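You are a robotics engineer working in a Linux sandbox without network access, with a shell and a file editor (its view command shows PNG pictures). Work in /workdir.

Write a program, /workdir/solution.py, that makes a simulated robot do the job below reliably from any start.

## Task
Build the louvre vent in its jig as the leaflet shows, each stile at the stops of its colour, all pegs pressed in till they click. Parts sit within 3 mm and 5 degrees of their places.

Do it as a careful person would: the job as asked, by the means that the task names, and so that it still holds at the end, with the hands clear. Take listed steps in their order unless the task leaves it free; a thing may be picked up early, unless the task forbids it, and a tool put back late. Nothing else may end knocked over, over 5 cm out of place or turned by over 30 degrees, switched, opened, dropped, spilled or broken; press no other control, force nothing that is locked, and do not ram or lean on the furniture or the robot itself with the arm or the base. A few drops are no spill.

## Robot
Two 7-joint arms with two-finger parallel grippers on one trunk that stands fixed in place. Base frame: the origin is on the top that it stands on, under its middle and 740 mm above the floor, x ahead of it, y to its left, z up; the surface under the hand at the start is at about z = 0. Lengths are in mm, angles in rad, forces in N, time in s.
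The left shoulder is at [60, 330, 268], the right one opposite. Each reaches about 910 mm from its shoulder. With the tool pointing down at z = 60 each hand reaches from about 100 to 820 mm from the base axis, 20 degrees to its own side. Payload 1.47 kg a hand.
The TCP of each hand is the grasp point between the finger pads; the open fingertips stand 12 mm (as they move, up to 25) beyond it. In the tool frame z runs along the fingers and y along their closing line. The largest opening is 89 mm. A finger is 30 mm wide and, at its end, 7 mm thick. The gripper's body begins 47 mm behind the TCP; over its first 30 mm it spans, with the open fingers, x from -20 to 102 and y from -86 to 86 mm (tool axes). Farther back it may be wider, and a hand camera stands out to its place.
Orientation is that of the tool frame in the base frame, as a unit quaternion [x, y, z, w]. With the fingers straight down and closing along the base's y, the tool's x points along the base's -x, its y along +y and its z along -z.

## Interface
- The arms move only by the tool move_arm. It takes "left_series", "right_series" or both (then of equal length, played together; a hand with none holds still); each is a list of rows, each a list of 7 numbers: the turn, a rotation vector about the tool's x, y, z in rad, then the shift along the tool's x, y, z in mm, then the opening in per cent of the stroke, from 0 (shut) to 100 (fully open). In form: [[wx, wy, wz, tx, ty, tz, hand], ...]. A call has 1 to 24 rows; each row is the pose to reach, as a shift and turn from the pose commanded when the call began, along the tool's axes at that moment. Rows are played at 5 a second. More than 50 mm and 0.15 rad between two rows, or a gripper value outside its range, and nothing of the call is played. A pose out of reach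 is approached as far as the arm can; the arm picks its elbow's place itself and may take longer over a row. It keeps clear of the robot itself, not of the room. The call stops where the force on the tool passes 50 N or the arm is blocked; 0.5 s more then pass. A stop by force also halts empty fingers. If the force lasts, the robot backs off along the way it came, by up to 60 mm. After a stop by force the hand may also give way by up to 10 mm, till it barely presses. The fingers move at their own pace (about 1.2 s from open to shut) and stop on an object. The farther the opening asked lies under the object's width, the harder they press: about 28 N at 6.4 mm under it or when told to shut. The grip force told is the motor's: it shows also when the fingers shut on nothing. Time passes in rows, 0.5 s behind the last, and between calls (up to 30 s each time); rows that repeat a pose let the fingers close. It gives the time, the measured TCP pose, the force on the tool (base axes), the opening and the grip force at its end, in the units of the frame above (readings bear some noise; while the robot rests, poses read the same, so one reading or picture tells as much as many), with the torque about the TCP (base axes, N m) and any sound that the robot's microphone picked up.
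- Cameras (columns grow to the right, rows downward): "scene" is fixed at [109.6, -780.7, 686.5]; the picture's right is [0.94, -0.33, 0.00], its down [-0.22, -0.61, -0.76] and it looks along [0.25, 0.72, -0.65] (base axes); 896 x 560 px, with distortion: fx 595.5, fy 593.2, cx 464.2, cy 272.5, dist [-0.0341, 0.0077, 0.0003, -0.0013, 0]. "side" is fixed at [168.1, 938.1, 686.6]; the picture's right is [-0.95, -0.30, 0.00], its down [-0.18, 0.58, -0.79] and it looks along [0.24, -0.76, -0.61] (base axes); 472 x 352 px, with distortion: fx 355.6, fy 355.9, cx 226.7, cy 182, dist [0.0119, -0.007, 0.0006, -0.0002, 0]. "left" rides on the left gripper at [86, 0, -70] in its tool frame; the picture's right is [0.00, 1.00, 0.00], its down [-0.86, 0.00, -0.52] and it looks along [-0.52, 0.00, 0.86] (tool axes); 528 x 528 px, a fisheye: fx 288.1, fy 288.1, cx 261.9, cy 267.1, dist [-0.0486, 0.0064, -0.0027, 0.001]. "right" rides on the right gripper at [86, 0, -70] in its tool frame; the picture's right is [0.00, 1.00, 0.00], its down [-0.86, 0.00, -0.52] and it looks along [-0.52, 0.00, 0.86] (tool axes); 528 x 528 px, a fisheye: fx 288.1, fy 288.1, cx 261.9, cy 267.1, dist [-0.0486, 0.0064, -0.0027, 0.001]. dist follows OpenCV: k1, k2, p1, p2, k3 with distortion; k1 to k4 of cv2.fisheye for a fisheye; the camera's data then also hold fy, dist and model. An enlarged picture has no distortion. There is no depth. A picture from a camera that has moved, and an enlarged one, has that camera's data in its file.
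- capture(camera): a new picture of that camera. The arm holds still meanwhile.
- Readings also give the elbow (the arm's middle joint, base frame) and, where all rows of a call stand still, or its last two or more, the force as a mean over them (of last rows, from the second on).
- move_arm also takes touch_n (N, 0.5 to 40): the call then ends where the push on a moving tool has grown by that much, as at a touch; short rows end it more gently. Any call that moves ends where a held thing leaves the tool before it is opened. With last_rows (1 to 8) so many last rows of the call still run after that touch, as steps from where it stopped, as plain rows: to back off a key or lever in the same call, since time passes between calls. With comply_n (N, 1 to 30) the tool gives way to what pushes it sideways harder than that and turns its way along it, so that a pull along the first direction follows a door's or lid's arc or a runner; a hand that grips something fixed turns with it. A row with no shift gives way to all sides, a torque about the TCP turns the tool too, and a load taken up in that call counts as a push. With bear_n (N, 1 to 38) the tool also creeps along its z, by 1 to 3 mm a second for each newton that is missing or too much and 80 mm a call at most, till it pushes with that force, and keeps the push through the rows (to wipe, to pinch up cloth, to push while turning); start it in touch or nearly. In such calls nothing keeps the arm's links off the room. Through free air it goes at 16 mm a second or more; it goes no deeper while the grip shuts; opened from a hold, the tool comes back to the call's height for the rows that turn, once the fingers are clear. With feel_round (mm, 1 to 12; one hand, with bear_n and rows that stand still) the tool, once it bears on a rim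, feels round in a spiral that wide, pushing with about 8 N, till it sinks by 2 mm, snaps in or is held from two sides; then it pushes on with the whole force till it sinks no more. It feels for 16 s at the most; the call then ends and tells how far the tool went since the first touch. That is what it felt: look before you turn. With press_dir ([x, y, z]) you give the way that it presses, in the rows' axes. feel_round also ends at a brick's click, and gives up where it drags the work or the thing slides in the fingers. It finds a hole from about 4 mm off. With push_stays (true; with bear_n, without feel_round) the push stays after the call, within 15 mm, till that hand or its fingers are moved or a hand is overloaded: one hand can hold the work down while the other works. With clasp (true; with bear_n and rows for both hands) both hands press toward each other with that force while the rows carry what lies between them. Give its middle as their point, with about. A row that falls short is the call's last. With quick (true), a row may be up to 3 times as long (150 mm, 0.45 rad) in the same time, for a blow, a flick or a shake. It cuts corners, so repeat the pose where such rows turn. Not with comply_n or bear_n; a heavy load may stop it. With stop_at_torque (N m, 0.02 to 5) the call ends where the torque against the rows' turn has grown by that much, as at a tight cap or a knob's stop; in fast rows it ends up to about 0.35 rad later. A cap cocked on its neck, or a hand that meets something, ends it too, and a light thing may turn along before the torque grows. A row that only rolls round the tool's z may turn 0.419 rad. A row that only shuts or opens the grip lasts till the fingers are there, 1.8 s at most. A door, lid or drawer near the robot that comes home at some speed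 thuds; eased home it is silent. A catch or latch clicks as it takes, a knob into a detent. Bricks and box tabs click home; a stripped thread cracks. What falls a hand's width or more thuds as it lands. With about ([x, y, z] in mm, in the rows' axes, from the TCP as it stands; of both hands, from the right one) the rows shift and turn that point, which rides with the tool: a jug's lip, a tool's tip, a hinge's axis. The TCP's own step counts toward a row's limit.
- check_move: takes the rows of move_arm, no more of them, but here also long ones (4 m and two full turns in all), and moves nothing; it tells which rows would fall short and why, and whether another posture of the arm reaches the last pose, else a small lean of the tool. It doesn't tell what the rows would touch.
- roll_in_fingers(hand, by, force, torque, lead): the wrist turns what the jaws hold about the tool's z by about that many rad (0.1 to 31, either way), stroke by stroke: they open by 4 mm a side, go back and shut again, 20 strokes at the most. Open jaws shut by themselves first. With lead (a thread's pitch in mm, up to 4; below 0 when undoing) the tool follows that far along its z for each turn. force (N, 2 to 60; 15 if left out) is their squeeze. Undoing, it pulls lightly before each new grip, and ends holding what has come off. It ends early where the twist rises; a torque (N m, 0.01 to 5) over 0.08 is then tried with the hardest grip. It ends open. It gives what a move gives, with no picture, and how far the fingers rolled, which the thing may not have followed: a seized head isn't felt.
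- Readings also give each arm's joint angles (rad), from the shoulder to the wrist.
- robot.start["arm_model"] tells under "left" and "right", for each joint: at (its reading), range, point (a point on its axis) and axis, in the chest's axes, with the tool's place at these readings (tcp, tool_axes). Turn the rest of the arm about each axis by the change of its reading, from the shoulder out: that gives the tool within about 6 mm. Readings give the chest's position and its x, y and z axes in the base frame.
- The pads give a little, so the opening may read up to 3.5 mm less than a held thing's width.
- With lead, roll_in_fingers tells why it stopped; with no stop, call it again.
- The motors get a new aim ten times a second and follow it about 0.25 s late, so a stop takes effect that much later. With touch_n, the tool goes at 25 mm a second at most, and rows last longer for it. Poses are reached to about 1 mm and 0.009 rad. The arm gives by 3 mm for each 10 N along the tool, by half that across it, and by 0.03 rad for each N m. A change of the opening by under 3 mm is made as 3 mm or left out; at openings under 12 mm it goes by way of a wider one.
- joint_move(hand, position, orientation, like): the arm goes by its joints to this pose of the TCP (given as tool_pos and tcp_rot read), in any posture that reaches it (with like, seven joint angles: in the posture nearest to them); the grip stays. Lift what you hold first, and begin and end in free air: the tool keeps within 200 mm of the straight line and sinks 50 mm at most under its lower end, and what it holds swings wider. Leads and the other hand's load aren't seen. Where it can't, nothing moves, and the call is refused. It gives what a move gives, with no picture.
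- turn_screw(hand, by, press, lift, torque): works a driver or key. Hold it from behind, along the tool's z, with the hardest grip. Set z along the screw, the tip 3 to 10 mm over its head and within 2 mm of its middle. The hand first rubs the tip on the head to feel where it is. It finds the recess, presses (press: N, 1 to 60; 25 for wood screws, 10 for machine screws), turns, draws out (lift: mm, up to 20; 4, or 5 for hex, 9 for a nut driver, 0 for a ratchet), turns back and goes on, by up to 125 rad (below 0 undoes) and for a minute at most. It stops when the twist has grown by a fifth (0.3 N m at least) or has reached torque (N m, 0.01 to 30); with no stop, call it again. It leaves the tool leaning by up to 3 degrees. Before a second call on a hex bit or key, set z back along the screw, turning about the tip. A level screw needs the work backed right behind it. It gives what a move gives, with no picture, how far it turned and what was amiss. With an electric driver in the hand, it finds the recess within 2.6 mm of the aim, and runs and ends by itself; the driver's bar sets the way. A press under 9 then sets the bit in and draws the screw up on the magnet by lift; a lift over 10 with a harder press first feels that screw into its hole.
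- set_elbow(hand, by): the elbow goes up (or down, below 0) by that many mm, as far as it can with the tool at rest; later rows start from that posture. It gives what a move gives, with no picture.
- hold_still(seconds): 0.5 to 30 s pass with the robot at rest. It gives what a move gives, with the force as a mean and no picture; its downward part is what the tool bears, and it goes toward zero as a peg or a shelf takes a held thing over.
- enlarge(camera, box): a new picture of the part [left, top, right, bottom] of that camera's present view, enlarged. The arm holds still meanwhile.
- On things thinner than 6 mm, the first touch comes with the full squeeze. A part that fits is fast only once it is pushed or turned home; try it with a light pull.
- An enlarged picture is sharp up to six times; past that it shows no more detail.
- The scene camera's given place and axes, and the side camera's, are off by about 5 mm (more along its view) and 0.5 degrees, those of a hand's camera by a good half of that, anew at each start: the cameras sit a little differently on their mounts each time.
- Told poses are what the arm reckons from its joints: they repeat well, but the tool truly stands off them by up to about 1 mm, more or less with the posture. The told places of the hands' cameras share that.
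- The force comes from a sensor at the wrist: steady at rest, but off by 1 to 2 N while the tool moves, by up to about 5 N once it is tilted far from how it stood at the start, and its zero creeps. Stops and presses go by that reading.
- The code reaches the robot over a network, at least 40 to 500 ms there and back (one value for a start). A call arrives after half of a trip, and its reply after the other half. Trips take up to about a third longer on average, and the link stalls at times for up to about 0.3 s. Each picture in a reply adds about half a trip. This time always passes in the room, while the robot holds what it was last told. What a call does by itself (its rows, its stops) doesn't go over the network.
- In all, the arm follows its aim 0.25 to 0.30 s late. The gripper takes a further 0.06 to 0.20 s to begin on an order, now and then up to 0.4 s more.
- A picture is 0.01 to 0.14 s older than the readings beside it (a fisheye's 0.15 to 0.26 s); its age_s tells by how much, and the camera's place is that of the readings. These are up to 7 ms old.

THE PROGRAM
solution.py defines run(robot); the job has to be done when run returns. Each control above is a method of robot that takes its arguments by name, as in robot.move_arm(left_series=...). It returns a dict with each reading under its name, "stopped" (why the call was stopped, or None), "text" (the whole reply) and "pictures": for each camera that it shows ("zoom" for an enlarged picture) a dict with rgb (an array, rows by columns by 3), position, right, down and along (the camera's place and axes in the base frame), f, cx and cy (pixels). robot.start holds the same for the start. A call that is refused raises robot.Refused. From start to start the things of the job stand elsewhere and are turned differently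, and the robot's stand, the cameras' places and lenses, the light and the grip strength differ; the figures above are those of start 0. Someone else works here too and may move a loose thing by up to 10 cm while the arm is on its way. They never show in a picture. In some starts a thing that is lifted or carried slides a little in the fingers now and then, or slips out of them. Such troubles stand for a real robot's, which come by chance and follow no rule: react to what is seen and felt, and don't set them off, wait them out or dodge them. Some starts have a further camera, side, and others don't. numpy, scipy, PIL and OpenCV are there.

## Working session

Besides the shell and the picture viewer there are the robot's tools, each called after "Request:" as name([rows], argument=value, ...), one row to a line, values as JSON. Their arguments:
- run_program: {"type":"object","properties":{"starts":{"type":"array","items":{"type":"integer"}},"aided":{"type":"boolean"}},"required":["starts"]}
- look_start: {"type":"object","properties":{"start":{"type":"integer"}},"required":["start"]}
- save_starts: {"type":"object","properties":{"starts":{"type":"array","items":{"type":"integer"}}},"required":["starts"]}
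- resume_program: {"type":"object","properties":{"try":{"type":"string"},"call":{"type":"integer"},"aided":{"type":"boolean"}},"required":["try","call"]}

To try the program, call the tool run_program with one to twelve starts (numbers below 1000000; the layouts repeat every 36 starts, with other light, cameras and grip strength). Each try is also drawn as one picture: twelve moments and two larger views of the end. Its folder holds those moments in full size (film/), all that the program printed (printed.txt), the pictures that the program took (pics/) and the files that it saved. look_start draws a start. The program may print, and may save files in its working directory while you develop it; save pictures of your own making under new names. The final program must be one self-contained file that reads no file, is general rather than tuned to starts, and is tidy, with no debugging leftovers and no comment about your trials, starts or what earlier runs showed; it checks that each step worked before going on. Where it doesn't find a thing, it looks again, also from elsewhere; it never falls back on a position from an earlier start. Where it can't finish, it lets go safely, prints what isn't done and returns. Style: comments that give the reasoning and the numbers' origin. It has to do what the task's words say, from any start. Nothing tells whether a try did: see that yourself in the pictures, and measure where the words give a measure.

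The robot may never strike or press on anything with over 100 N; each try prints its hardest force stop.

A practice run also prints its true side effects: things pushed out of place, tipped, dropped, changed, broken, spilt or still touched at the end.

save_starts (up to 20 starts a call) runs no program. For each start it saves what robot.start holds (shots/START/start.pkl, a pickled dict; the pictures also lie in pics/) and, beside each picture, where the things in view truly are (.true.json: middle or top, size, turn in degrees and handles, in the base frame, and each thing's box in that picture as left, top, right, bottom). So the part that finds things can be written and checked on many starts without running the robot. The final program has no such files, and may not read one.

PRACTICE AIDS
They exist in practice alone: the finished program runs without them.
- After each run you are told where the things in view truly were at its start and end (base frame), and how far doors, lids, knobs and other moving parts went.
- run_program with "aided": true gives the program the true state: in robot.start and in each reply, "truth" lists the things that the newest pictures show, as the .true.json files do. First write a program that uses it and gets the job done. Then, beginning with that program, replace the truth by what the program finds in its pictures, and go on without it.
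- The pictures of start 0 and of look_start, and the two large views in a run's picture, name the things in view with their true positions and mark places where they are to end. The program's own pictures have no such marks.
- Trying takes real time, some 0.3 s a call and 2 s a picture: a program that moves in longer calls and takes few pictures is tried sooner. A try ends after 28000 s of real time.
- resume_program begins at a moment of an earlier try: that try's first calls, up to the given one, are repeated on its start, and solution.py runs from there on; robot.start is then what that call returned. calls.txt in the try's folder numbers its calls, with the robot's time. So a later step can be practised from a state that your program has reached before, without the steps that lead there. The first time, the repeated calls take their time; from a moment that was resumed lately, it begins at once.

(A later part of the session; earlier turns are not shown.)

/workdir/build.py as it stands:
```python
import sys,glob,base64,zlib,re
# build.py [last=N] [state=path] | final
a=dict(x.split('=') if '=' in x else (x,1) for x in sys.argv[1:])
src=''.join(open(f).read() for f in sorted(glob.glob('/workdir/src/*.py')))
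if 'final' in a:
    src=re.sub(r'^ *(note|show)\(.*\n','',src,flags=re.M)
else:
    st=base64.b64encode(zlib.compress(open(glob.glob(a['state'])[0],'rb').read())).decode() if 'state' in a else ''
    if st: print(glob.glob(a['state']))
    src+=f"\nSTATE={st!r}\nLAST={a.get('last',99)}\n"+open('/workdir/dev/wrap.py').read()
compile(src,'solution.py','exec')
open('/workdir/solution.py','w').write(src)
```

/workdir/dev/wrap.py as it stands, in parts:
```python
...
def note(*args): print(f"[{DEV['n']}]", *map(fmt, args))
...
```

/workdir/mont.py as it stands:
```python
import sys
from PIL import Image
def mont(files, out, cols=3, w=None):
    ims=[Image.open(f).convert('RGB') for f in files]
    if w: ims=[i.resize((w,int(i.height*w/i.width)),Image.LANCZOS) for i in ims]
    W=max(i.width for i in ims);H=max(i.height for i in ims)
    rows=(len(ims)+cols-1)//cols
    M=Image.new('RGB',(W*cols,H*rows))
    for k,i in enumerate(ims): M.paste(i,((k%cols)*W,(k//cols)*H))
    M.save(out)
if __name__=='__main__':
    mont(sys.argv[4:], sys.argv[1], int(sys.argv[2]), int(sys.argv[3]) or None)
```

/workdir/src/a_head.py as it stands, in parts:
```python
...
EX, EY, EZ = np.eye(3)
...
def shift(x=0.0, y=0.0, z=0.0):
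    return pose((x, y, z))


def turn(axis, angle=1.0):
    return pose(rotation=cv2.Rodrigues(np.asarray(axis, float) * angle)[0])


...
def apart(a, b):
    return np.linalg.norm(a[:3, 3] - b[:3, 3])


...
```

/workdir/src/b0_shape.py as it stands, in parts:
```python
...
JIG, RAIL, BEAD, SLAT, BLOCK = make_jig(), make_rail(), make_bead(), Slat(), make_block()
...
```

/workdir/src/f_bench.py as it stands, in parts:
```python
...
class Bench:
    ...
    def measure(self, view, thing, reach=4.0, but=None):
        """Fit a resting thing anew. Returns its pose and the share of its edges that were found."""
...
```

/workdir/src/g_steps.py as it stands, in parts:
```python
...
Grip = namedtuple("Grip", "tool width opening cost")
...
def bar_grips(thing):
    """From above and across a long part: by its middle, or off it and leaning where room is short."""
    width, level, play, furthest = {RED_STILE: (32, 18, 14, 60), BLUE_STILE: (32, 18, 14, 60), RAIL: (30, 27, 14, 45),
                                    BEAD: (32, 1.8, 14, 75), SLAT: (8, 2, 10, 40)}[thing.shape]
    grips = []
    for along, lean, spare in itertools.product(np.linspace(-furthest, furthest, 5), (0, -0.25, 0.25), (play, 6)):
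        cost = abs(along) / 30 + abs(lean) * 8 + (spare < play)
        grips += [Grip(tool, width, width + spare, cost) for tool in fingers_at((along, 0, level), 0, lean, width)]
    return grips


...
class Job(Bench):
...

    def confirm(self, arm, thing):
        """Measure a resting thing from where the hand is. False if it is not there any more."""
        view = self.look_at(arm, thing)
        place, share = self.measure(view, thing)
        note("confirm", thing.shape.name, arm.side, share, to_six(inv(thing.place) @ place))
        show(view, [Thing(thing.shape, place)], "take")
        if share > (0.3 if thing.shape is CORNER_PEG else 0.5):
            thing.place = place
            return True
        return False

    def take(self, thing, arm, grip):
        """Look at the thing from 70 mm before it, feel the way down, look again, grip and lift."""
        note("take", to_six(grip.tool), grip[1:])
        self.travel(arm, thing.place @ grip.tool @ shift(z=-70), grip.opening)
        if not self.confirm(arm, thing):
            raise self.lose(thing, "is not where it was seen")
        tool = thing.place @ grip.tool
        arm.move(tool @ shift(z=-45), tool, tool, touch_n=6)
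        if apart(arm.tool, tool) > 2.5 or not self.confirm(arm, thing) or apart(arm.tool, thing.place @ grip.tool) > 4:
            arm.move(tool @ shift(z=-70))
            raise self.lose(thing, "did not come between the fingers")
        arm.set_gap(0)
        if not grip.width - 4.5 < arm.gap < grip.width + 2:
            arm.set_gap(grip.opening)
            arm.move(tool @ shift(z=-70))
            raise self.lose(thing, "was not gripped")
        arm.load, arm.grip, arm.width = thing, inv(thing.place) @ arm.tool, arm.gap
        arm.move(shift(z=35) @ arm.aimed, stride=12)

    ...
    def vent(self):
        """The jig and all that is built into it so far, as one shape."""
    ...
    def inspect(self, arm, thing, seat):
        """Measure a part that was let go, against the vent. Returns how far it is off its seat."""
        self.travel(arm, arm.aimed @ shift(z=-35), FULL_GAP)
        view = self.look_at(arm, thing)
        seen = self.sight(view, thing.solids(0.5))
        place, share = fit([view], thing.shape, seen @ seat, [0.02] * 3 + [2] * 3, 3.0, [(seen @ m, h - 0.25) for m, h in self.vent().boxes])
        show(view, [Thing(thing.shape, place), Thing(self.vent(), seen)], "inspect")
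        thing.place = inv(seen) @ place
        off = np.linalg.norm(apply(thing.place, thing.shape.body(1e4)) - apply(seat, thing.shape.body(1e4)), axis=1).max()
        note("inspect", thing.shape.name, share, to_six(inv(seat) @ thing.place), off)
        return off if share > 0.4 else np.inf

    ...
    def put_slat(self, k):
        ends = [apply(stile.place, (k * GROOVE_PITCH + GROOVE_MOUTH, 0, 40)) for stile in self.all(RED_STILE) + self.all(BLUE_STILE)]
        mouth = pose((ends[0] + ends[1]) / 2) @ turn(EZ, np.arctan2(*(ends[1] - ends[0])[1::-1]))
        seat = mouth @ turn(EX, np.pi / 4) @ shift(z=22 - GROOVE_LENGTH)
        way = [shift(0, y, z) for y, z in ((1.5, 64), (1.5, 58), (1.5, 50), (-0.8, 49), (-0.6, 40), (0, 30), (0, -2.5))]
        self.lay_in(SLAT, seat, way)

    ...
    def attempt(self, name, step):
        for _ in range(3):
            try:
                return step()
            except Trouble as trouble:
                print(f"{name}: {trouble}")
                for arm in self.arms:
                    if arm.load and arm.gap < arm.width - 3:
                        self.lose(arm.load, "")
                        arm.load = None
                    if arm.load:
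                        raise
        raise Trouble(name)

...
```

View /workdir/pics/m1.png

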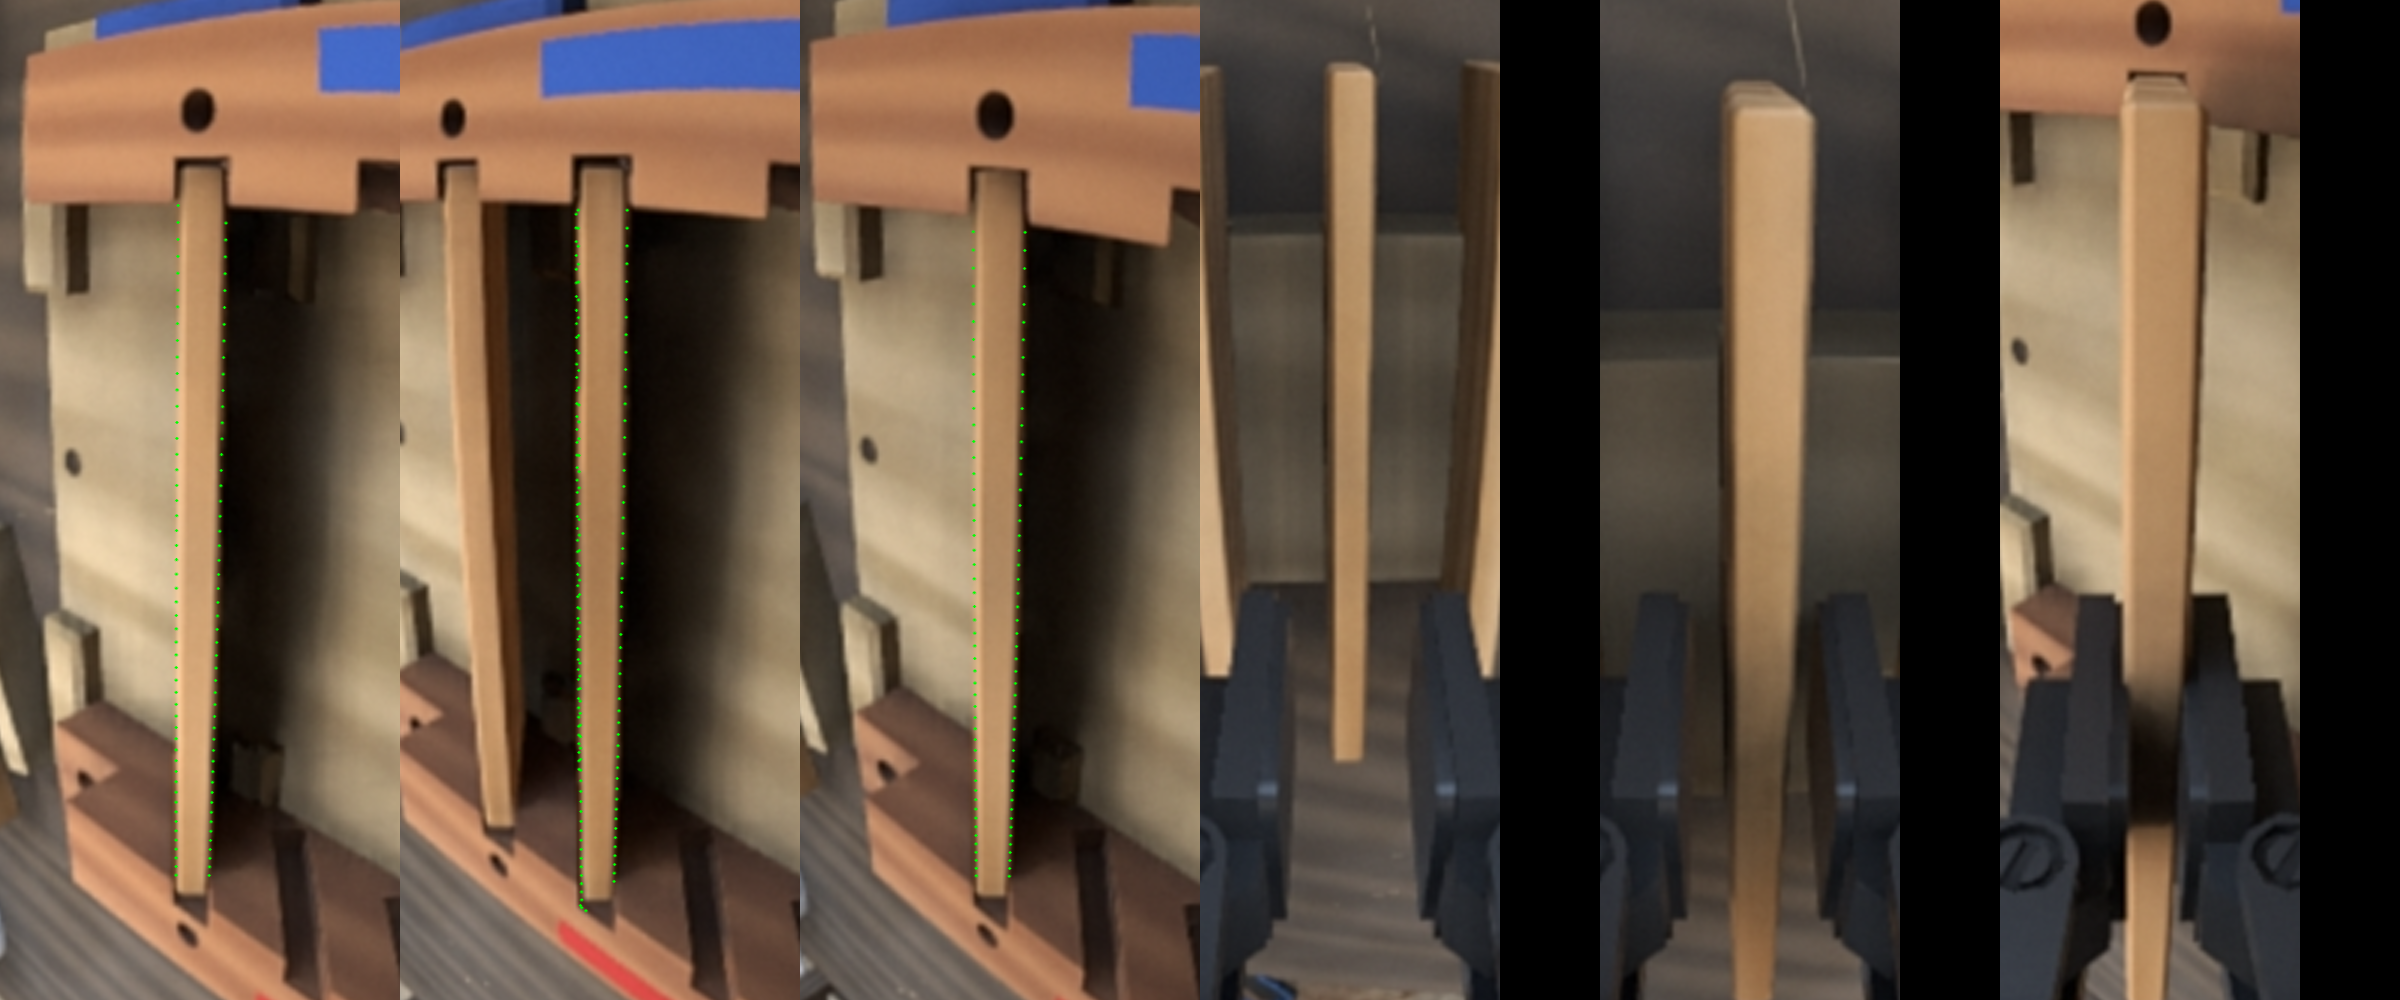

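```bash
cd /workdir; python3 - <<'E'
from dev.sub import sub
sub('src/g_steps.py',"""        grips += [Grip(tool, width, width + spare, cost) for tool in""","""        grips += [Grip(tool @ shift(-12 * (thing.shape is SLAT)), width, width + spare, cost) for tool in""",
"""        way = [shift(0, y, z) for y, z in ((1.5, 64), (1.5, 58), (1.5, 50), (-0.8, 49), (-0.6, 40), (0, 30), (0, -2.5))]
""","""        way = [shift(x, y, z) @ turn(EY, tip) for x, y, z, tip in (
            (-1.5, 1.5, 68, 0.05), (-1.5, 1.5, 61, 0.05), (-1.5, 1.5, 52, 0.05), (1.5, 1.5, 52, 0.05), (1.5, 1.5, 48.5, 0),
            (1.0, -0.8, 47.5, 0), (0, -0.6, 40, 0), (0, 0, 30, 0), (0, 0, -3, 0))]
""",
"3.0, [(seen @ m, h - 0.25) for m, h in self.vent().boxes])","3.0, [(seen @ m, h - 0.25) for m, h in self.vent().boxes] if isinstance(thing.shape, Peg) else ())",
"""    def confirm(self, arm, thing):""","""    def confirm(self, arm, thing, reach):""",
"""        place, share = self.measure(view, thing)
        note("confirm\"""","""        place, share = self.measure(view, thing, reach)
        note("confirm\"""",
"if not self.confirm(arm, thing):","if not self.confirm(arm, thing, 4.0):",
"not self.confirm(arm, thing) or apart(arm.tool, thing.place @ grip.tool) > 4:","not self.confirm(arm, thing, 1.0):",
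"for _ in range(3):","for _ in range(4):")
E
python3 build.py state=runs/008_start0/state03*
```

```text
['runs/008_start0/state03_92.pkl']
```

Request:
resume_program(try="008_start0", call=92)

```text
start 0: the program ran to its end; ended at 275 s after 95 calls; force stops 0; side effects: none; picture: runs/010_start0/film.png
truly, at the start (base frame, mm): red-marked stile middle [383.0, -179.0, 20.0], turned -3.0 degrees; lapped rail middle [411.0, -323.0, 20.0], turned 90.0 degrees; cover bead middle [335.0, 402.0, 6.0], turned -4.0 degrees; blue-marked stile middle [339.0, -241.0, 20.0], turned 4.0 degrees; lapped rail middle [366.0, -413.0, 20.0], turned 77.0 degrees; cover bead middle [335.0, 534.0, 6.0], turned -151.0 degrees; louvre slat middle [242.0, 328.0, 30.0], turned 93.0 degrees; louvre slat middle [251.0, 300.0, 30.0], turned 93.0 degrees; louvre slat middle [261.0, 271.0, 30.0], turned 93.0 degrees; louvre slat middle [270.0, 242.0, 30.0], turned 93.0 degrees; louvre slat middle [279.0, 214.0, 30.0], turned 93.0 degrees; corner peg middle [472.0, 331.0, 35.0], turned -90.0 degrees; button peg middle [597.0, 386.0, 6.0], turned -50.0 degrees; corner peg middle [472.0, 297.0, 35.0], turned -90.0 degrees; button peg middle [421.0, 280.0, 6.0], turned 124.0 degrees; corner peg middle [472.0, 263.0, 35.0], turned -90.0 degrees
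truly, at the end (base frame, mm): red-marked stile middle [274.0, 16.0, 32.0], turned -90.0 degrees; lapped rail middle [411.0, -323.0, 20.0], turned 90.0 degrees; cover bead middle [335.0, 402.0, 6.0], turned -4.0 degrees; blue-marked stile middle [457.0, 16.0, 32.0], turned -90.0 degrees; lapped rail middle [366.0, -413.0, 20.0], turned 77.0 degrees; cover bead middle [335.0, 534.0, 6.0], turned -151.0 degrees; louvre slat middle [367.0, -70.0, 48.0], turned 63.0 degrees; louvre slat middle [366.0, -34.0, 48.0], turned 64.0 degrees; louvre slat middle [366.0, 15.0, 33.0], turned 90.0 degrees; louvre slat middle [365.0, 51.0, 33.0], turned 90.0 degrees; louvre slat middle [366.0, 87.0, 33.0], turned 90.0 degrees; corner peg middle [472.0, 331.0, 35.0], turned -90.0 degrees; button peg middle [597.0, 386.0, 6.0], turned -50.0 degrees; corner peg middle [472.0, 297.0, 35.0], turned -90.0 degrees; button peg middle [421.0, 280.0, 6.0], turned 124.0 degrees; corner peg middle [472.0, 263.0, 35.0], turned -90.0 degrees
ht 0.65 <[-0.6 -1.1  0.2] [-0.2 -0.   2.1]>
[137] held 0.88 <[ 0.2  0.2 -0.2] [ 0.4 -0.5 -0.3]>
[137] sight 0.75 <[0.  0.5 0.1] [ 0.1 -0.2  0.5]>
[139] in <[ 0.1 -0.3 -0. ] [ 0.5 -0.6  0.1]> [-2.9 -7.3  6.9]
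[143] sight 0.75 <[-0.   0.5  0.1] [0.1 0.2 0.6]>
[143] inspect slat 0.87 <[ 0.1 -1.3  0.2] [ 0.1 -0.3  0.4]> 2.32
[143] ===== 6 slat 4 105s
[145] take <[-180.    0.    0.] [-12.    0.   26.8]> (8, 14, np.float64(1.0))
[147] confirm slat right 0.85 <[-1.1  0.5  0. ] [ 0.  -1.4 -1. ]>
[149] confirm slat right 0.74 <[-1.4  0.6  0. ] [-0.7 -0.1 -0.6]>
[154] held 0.90 <[-0.   2.2 -0.1] [-0.4 -0.  -2.5]>
[154] sight 0.79 <[-0.1  0.5  0.1] [-0.1  0.1  1. ]>
[156] in <[-0.  -0.3  0.6] [-0.5  1.   8.4]> [-0.2 -1.8  1.5]
[160] sight 0.78 <[-0.   0.6  0.1] [ 0.1 -0.1  1.4]>
[160] inspect slat 0.78 <[-0.2  0.7  1. ] [0.3 0.7 0.1]> 2.41
[160] ===== 7 slat 5 137s
[162] take <[-180.    0.    0.] [-12.    0.   26.8]> (8, 18, np.float64(0.0))
[164] confirm slat right 0.87 <[0.2 0.6 0.2] [-0.7 -0.4 -1.3]>
[166] confirm slat right 0.76 <[1.1 0.3 0.1] [-0.4  0.1 -0.6]>
[171] held 0.91 <[ 0.1  3.  -0.8] [-0.6  0.3 -3.3]>
[171] sight 0.74 <[0.1 0.6 0.1] [ 0.  -0.2  1.1]>
[173] in <[ 0.3 -0.6  0.5] [0.1 1.6 9.4]> [-0.7 -0.6  2.5]
[177] sight 0.73 <[0.  0.5 0.1] [ 0.1 -0.9  1.1]>
[177] inspect slat 0.59 <[ 3.1 -0.5 -1. ] [-0.7 -0.1  1.3]> 3.60
slat 5: the slat is not in its seat
[179] take <[-180.    0.    0.] [-12.    0.   26.8]> (8, 18, np.float64(0.0))
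[181] confirm slat right 0.34 <[ 0.2 -0.  -1.2] [-0.1 -0.5 -1.5]>
slat 5: the slat is not where it was seen
[184] cand slat [-10.37  50.79  29.66] 0.64 0.92 1.00
[184] cand slat [ 1.32 21.24 30.  ] 0.98 0.94 1.00
[184] cand slat [ -5.54 -64.7   30.56] 0.50 0.95 1.00
[184] cand slat [  2.14 -14.52  29.75] 0.73 0.37 1.00
[184] cand slat [ -1.56 -98.21  30.01] 0.48 0.82 1.00
[184] cand slat [  4.47 -34.35  30.11] 0.66 0.18 1.00
slat 5: no slat was found
[187] cand slat [-10.32  50.71  29.56] 0.66 0.94 1.00
[187] cand slat [ 1.32 21.09 30.  ] 0.99 0.96 1.00
[187] cand slat [ -5.42 -64.96  30.61] 0.50 0.89 1.00
[187] cand slat [ -2.01 -14.6   29.81] 0.74 0.46 1.00
[187] cand slat [ -1.22 -98.24  29.86] 0.50 0.80 1.00
slat 5: no slat was found
Traceback (most recent call last):
  File "solution.py", line 1429, in run
    (job.attempt(name, step) if hasattr(job, 'attempt') else step())
     ~~~~~~~~~~~^^^^^^^^^^^^
  File "solution.py", line 1339, in attempt
    raise Trouble(name)
<run_path>.Trouble: slat 5

[187] end 178s cpu 9s
```

```bash
cd /workdir; grep -v "cand" runs/010_start0/printed.txt | head -32 | cut -c1-150; awk '$1>=137 && $1<=175' runs/010_start0/log.txt | grep "move_arm" | cut -c1-250;  python3 mont.py pics/m1.png 3 640 $(ls runs/010_start0/o*.jpg | grep -v "found\|take" | tail -6)
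```

```text
[92] ===== 3 slat 1 0s
[94] take <[-180.    0.    0.] [-12.    0.   26.8]> (8, 14, np.float64(1.0))
[96] confirm slat right 0.83 <[-0.4  0.6 -0.3] [ 0.3 -0.4 -1.4]>
[98] confirm slat right 0.67 <[-0.3  0.1  0.2] [-0.3  0.   0.4]>
[103] held 0.78 <[ 0.   2.6 -0.3] [-1.5 -0.2 -4.1]>
[103] sight 0.79 <[0.1 0.3 0.1] [-1.  -0.5 -0.1]>
[105] in <[ 0.2 -0.3 -0.1] [ 1.3  0.3 -0.1]> [ 0.3 -4.9  7.9]
[109] sight 0.79 <[-0.1  0.5  0.2] [ 0.  -0.5  0.5]>
[109] inspect slat 0.87 <[0.1 0.3 0.4] [-0.2 -0.3 -1.9]> 2.40
[109] ===== 4 slat 2 32s
[111] take <[-180.    0.    0.] [-12.    0.   26.8]> (8, 14, np.float64(1.0))
[113] confirm slat right 0.82 <[ 1.7  0.7 -0.2] [ 0.9  0.6 -1.1]>
[115] confirm slat right 0.64 <[-0.2 -0.5 -0.1] [ 0.2  0.1 -1.5]>
[120] held 0.92 <[0.  3.1 0.1] [-1.  -0.2 -0.1]>
[120] sight 0.75 <[-0.   0.5  0.2] [-0.2 -0.2  0.5]>
[122] in <[ 0.   0.5 -0.1] [ 0.2  0.5 -1.7]> [ 0.7 -3.4  4.7]
[126] sight 0.73 <[-0.1  0.6  0.1] [-0.3 -0.   0.5]>
[126] inspect slat 0.86 <[-0.2 -0.7  0.2] [-0.7 -0.3 -0.4]> 1.80
[126] ===== 5 slat 3 65s
[128] take <[-180.    0.    0.] [-12.    0.   26.8]> (8, 14, np.float64(1.0))
[130] confirm slat right 0.89 <[-1.5  0.1  0. ] [-0.5 -0.3 -0.6]>
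[132] confirm slat right 0.65 <[-0.6 -1.1  0.2] [-0.2 -0.   2.1]>
[137] held 0.88 <[ 0.2  0.2 -0.2] [ 0.4 -0.5 -0.3]>
[137] sight 0.75 <[0.  0.5 0.1] [ 0.1 -0.2  0.5]>
[139] in <[ 0.1 -0.3 -0. ] [ 0.5 -0.6  0.1]> [-2.9 -7.3  6.9]
[143] sight 0.75 <[-0.   0.5  0.1] [0.1 0.2 0.6]>
[143] inspect slat 0.87 <[ 0.1 -1.3  0.2] [ 0.1 -0.3  0.4]> 2.32
[143] ===== 6 slat 4 105s
[145] take <[-180.    0.    0.] [-12.    0.   26.8]> (8, 14, np.float64(1.0))
[147] confirm slat right 0.85 <[-1.1  0.5  0. ] [ 0.  -1.4 -1. ]>
[149] confirm slat right 0.74 <[-1.4  0.6  0. ] [-0.7 -0.1 -0.6]>
[154] held 0.90 <[-0.   2.2 -0.1] [-0.4 -0.  -2.5]>
138 move_arm right {'right_series': 1} 1.3s 204.7 [352.6 -44.1  95. ] [ 0.6 -0.4  0.3] 8.0 [ 0.39 -0.01  0.12  2.62  1.42  0.72 -0.73] None
139 move_arm right {'right_series': 21, 'touch_n': 12} 13.7s 209.6 [352.8  -2.5  50.5] [-2.9 -7.3  6.9] 8.0 [ 0.47  0.18  0.19  2.53  1.73  0.59 -0.95] None
140 move_arm right {'right_series': 1} 4.5s 211.3 [352.8  -2.5  50.5] [ 0.7 -0.8  0.9] 14.0 [ 0.47  0.18  0.19  2.53  1.73  0.59 -0.95] None {'left_mean force': [0.33, -0.08, 0.01], 'right_mean force': [0.52, -1.02, 1.03]}
141 move_arm right {'right_series': 3} 0.9s 212.6 [353.2 -17.8  66.6] [ 0.4 -0.6  0.6] 14.0 [ 0.45  0.11  0.18  2.57  1.65  0.61 -0.89] None
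142 move_arm right {'right_series': 5} 1.2s 214.2 [353.4 -43.1  91. ] [ 0.6 -0.6  0.9] 88.5 [ 0.41 -0.02  0.14  2.64  1.52  0.67 -0.79] None
146 move_arm right {'right_series': 11} 1.9s 218.2 [237.  295.2 126.8] [ 0.   0.2 -0.3] 14.5 [ 1.15  0.73  0.21  1.31 -0.15  1.12  1.06] None
148 move_arm right {'right_series': 4, 'touch_n': 6} 2.4s 222.2 [238.6 294.8  56. ] [-0.1 -0.1 -0.1] 14.5 [ 1.16  0.83  0.2   1.34 -0.18  1.    1.08] None
150 move_arm right {'right_series': 1} 1.5s 223.7 [238.6 294.8  56.2] [-0.2  0.1  0. ] 8.0 [ 1.16  0.83  0.2   1.34 -0.18  1.    1.08] None {'left_mean force': [0.21, 0.05, 0.01], 'right_mean force': [-0.14, -0.03, 0.06]}
151 move_arm right {'right_series': 3} 1.7s 225.0 [238.7 294.7  91. ] [-0.1 -0.1 -0.6] 8.0 [ 1.15  0.78  0.2   1.32 -0.17  1.07  1.07] None
153 move_arm right {'right_series': 14} 4.4s 229.0 [350.9 -88.  100.9] [ 0.5 -0.7  0.5] 8.0 [ 0.54 -0.1  -0.16  2.7   1.34  0.77 -0.78] None
155 move_arm right {'right_series': 1} 1.2s 230.3 [352.  -84.1  98.9] [ 0.5 -0.8  0.5] 8.0 [ 0.55 -0.1  -0.14  2.71  1.4   0.73 -0.8 ] None
156 move_arm right {'right_series': 21, 'touch_n': 12} 9.7s 235.1 [350.8 -47.   60.5] [-0.2 -1.8  1.5] 8.0 [ 0.62  0.07 -0.07  2.65  1.75  0.65 -1.04] stopped in row 21 (right hand): the force on the tool changed by as much as was asked; the commande
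157 move_arm right {'right_series': 1} 2.4s 236.7 [351.2 -47.1  59.7] [ 0.6 -0.9  1. ] 14.0 [ 0.62  0.07 -0.07  2.65  1.74  0.66 -1.03] None {'left_mean force': [0.28, 0.17, 0.14], 'right_mean force': [0.29, -0.91, 1.23]}
158 move_arm right {'right_series': 3} 0.8s 238.0 [349.9 -65.4  76.7] [ 0.6 -0.7  0.9] 14.0 [ 0.59 -0.02 -0.09  2.7   1.64  0.67 -0.96] None
159 move_arm right {'right_series': 4} 0.9s 239.5 [349.  -90.8 100.4] [ 0.2 -0.9  1.1] 88.8 [ 0.55 -0.15 -0.13  2.76  1.47  0.69 -0.84] None
163 move_arm right {'right_series': 14} 1.9s 244.1 [230.  324.4 126.8] [-0.5 -0.2  0.2] 18.0 [ 1.16  0.85  0.27  1.1  -0.22  1.22  1.11] None
165 move_arm right {'right_series': 4, 'touch_n': 6} 2.0s 248.1 [229.8 323.8  56.4] [ 0.1 -0.1  0.2] 18.0 [ 1.16  0.93  0.26  1.18 -0.23  1.07  1.12] None
167 move_arm right {'right_series': 1} 1.6s 249.9 [229.8 323.8  56.5] [ 0.1 -0.2  0. ] 8.0 [ 1.16  0.93  0.26  1.18 -0.23  1.07  1.12] None {'left_mean force': [0.31, 0.28, -0.1], 'right_mean force': [0.04, -0.11, 0.11]}
168 move_arm right {'right_series': 3} 1.5s 251.2 [229.9 323.   91.1] [ 0.  -0.3 -0.6] 8.0 [ 1.15  0.88  0.27  1.15 -0.22  1.13  1.11] None
170 move_arm right {'right_series': 16} 4.5s 255.8 [ 352.  -123.8  101.9] [ 0.7 -0.8  0.4] 8.0 [ 0.43 -0.15 -0.15  2.73  1.19  0.79 -0.72] None
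172 move_arm right {'right_series': 1} 1.0s 257.1 [ 352.1 -120.9   99.3] [ 0.6 -0.9  0.3] 8.0 [ 0.45 -0.16 -0.14  2.76  1.27  0.74 -0.76] None
173 move_arm right {'right_series': 21, 'touch_n': 12} 10.5s 261.8 [351.8 -84.1  62.6] [-0.7 -0.6  2.5] 8.0 [ 0.53 -0.   -0.06  2.71  1.64  0.64 -1.01] stopped in row 20 (right hand): the force on the tool changed by as much as was asked; the command
174 move_arm right {'right_series': 1} 2.5s 263.4 [352.3 -84.8  61.7] [ 0.7 -0.8  0.9] 14.0 [ 0.53  0.01 -0.06  2.71  1.62  0.64 -0.99] None {'left_mean force': [0.02, 0.34, -0.06], 'right_mean force': [0.22, -0.85, 1.35]}
175 move_arm right {'right_series': 3} 0.8s 264.7 [ 350.6 -102.3   79.2] [ 0.4 -0.7  1. ] 14.0 [ 0.5  -0.09 -0.09  2.76  1.5   0.65 -0.91] None
```

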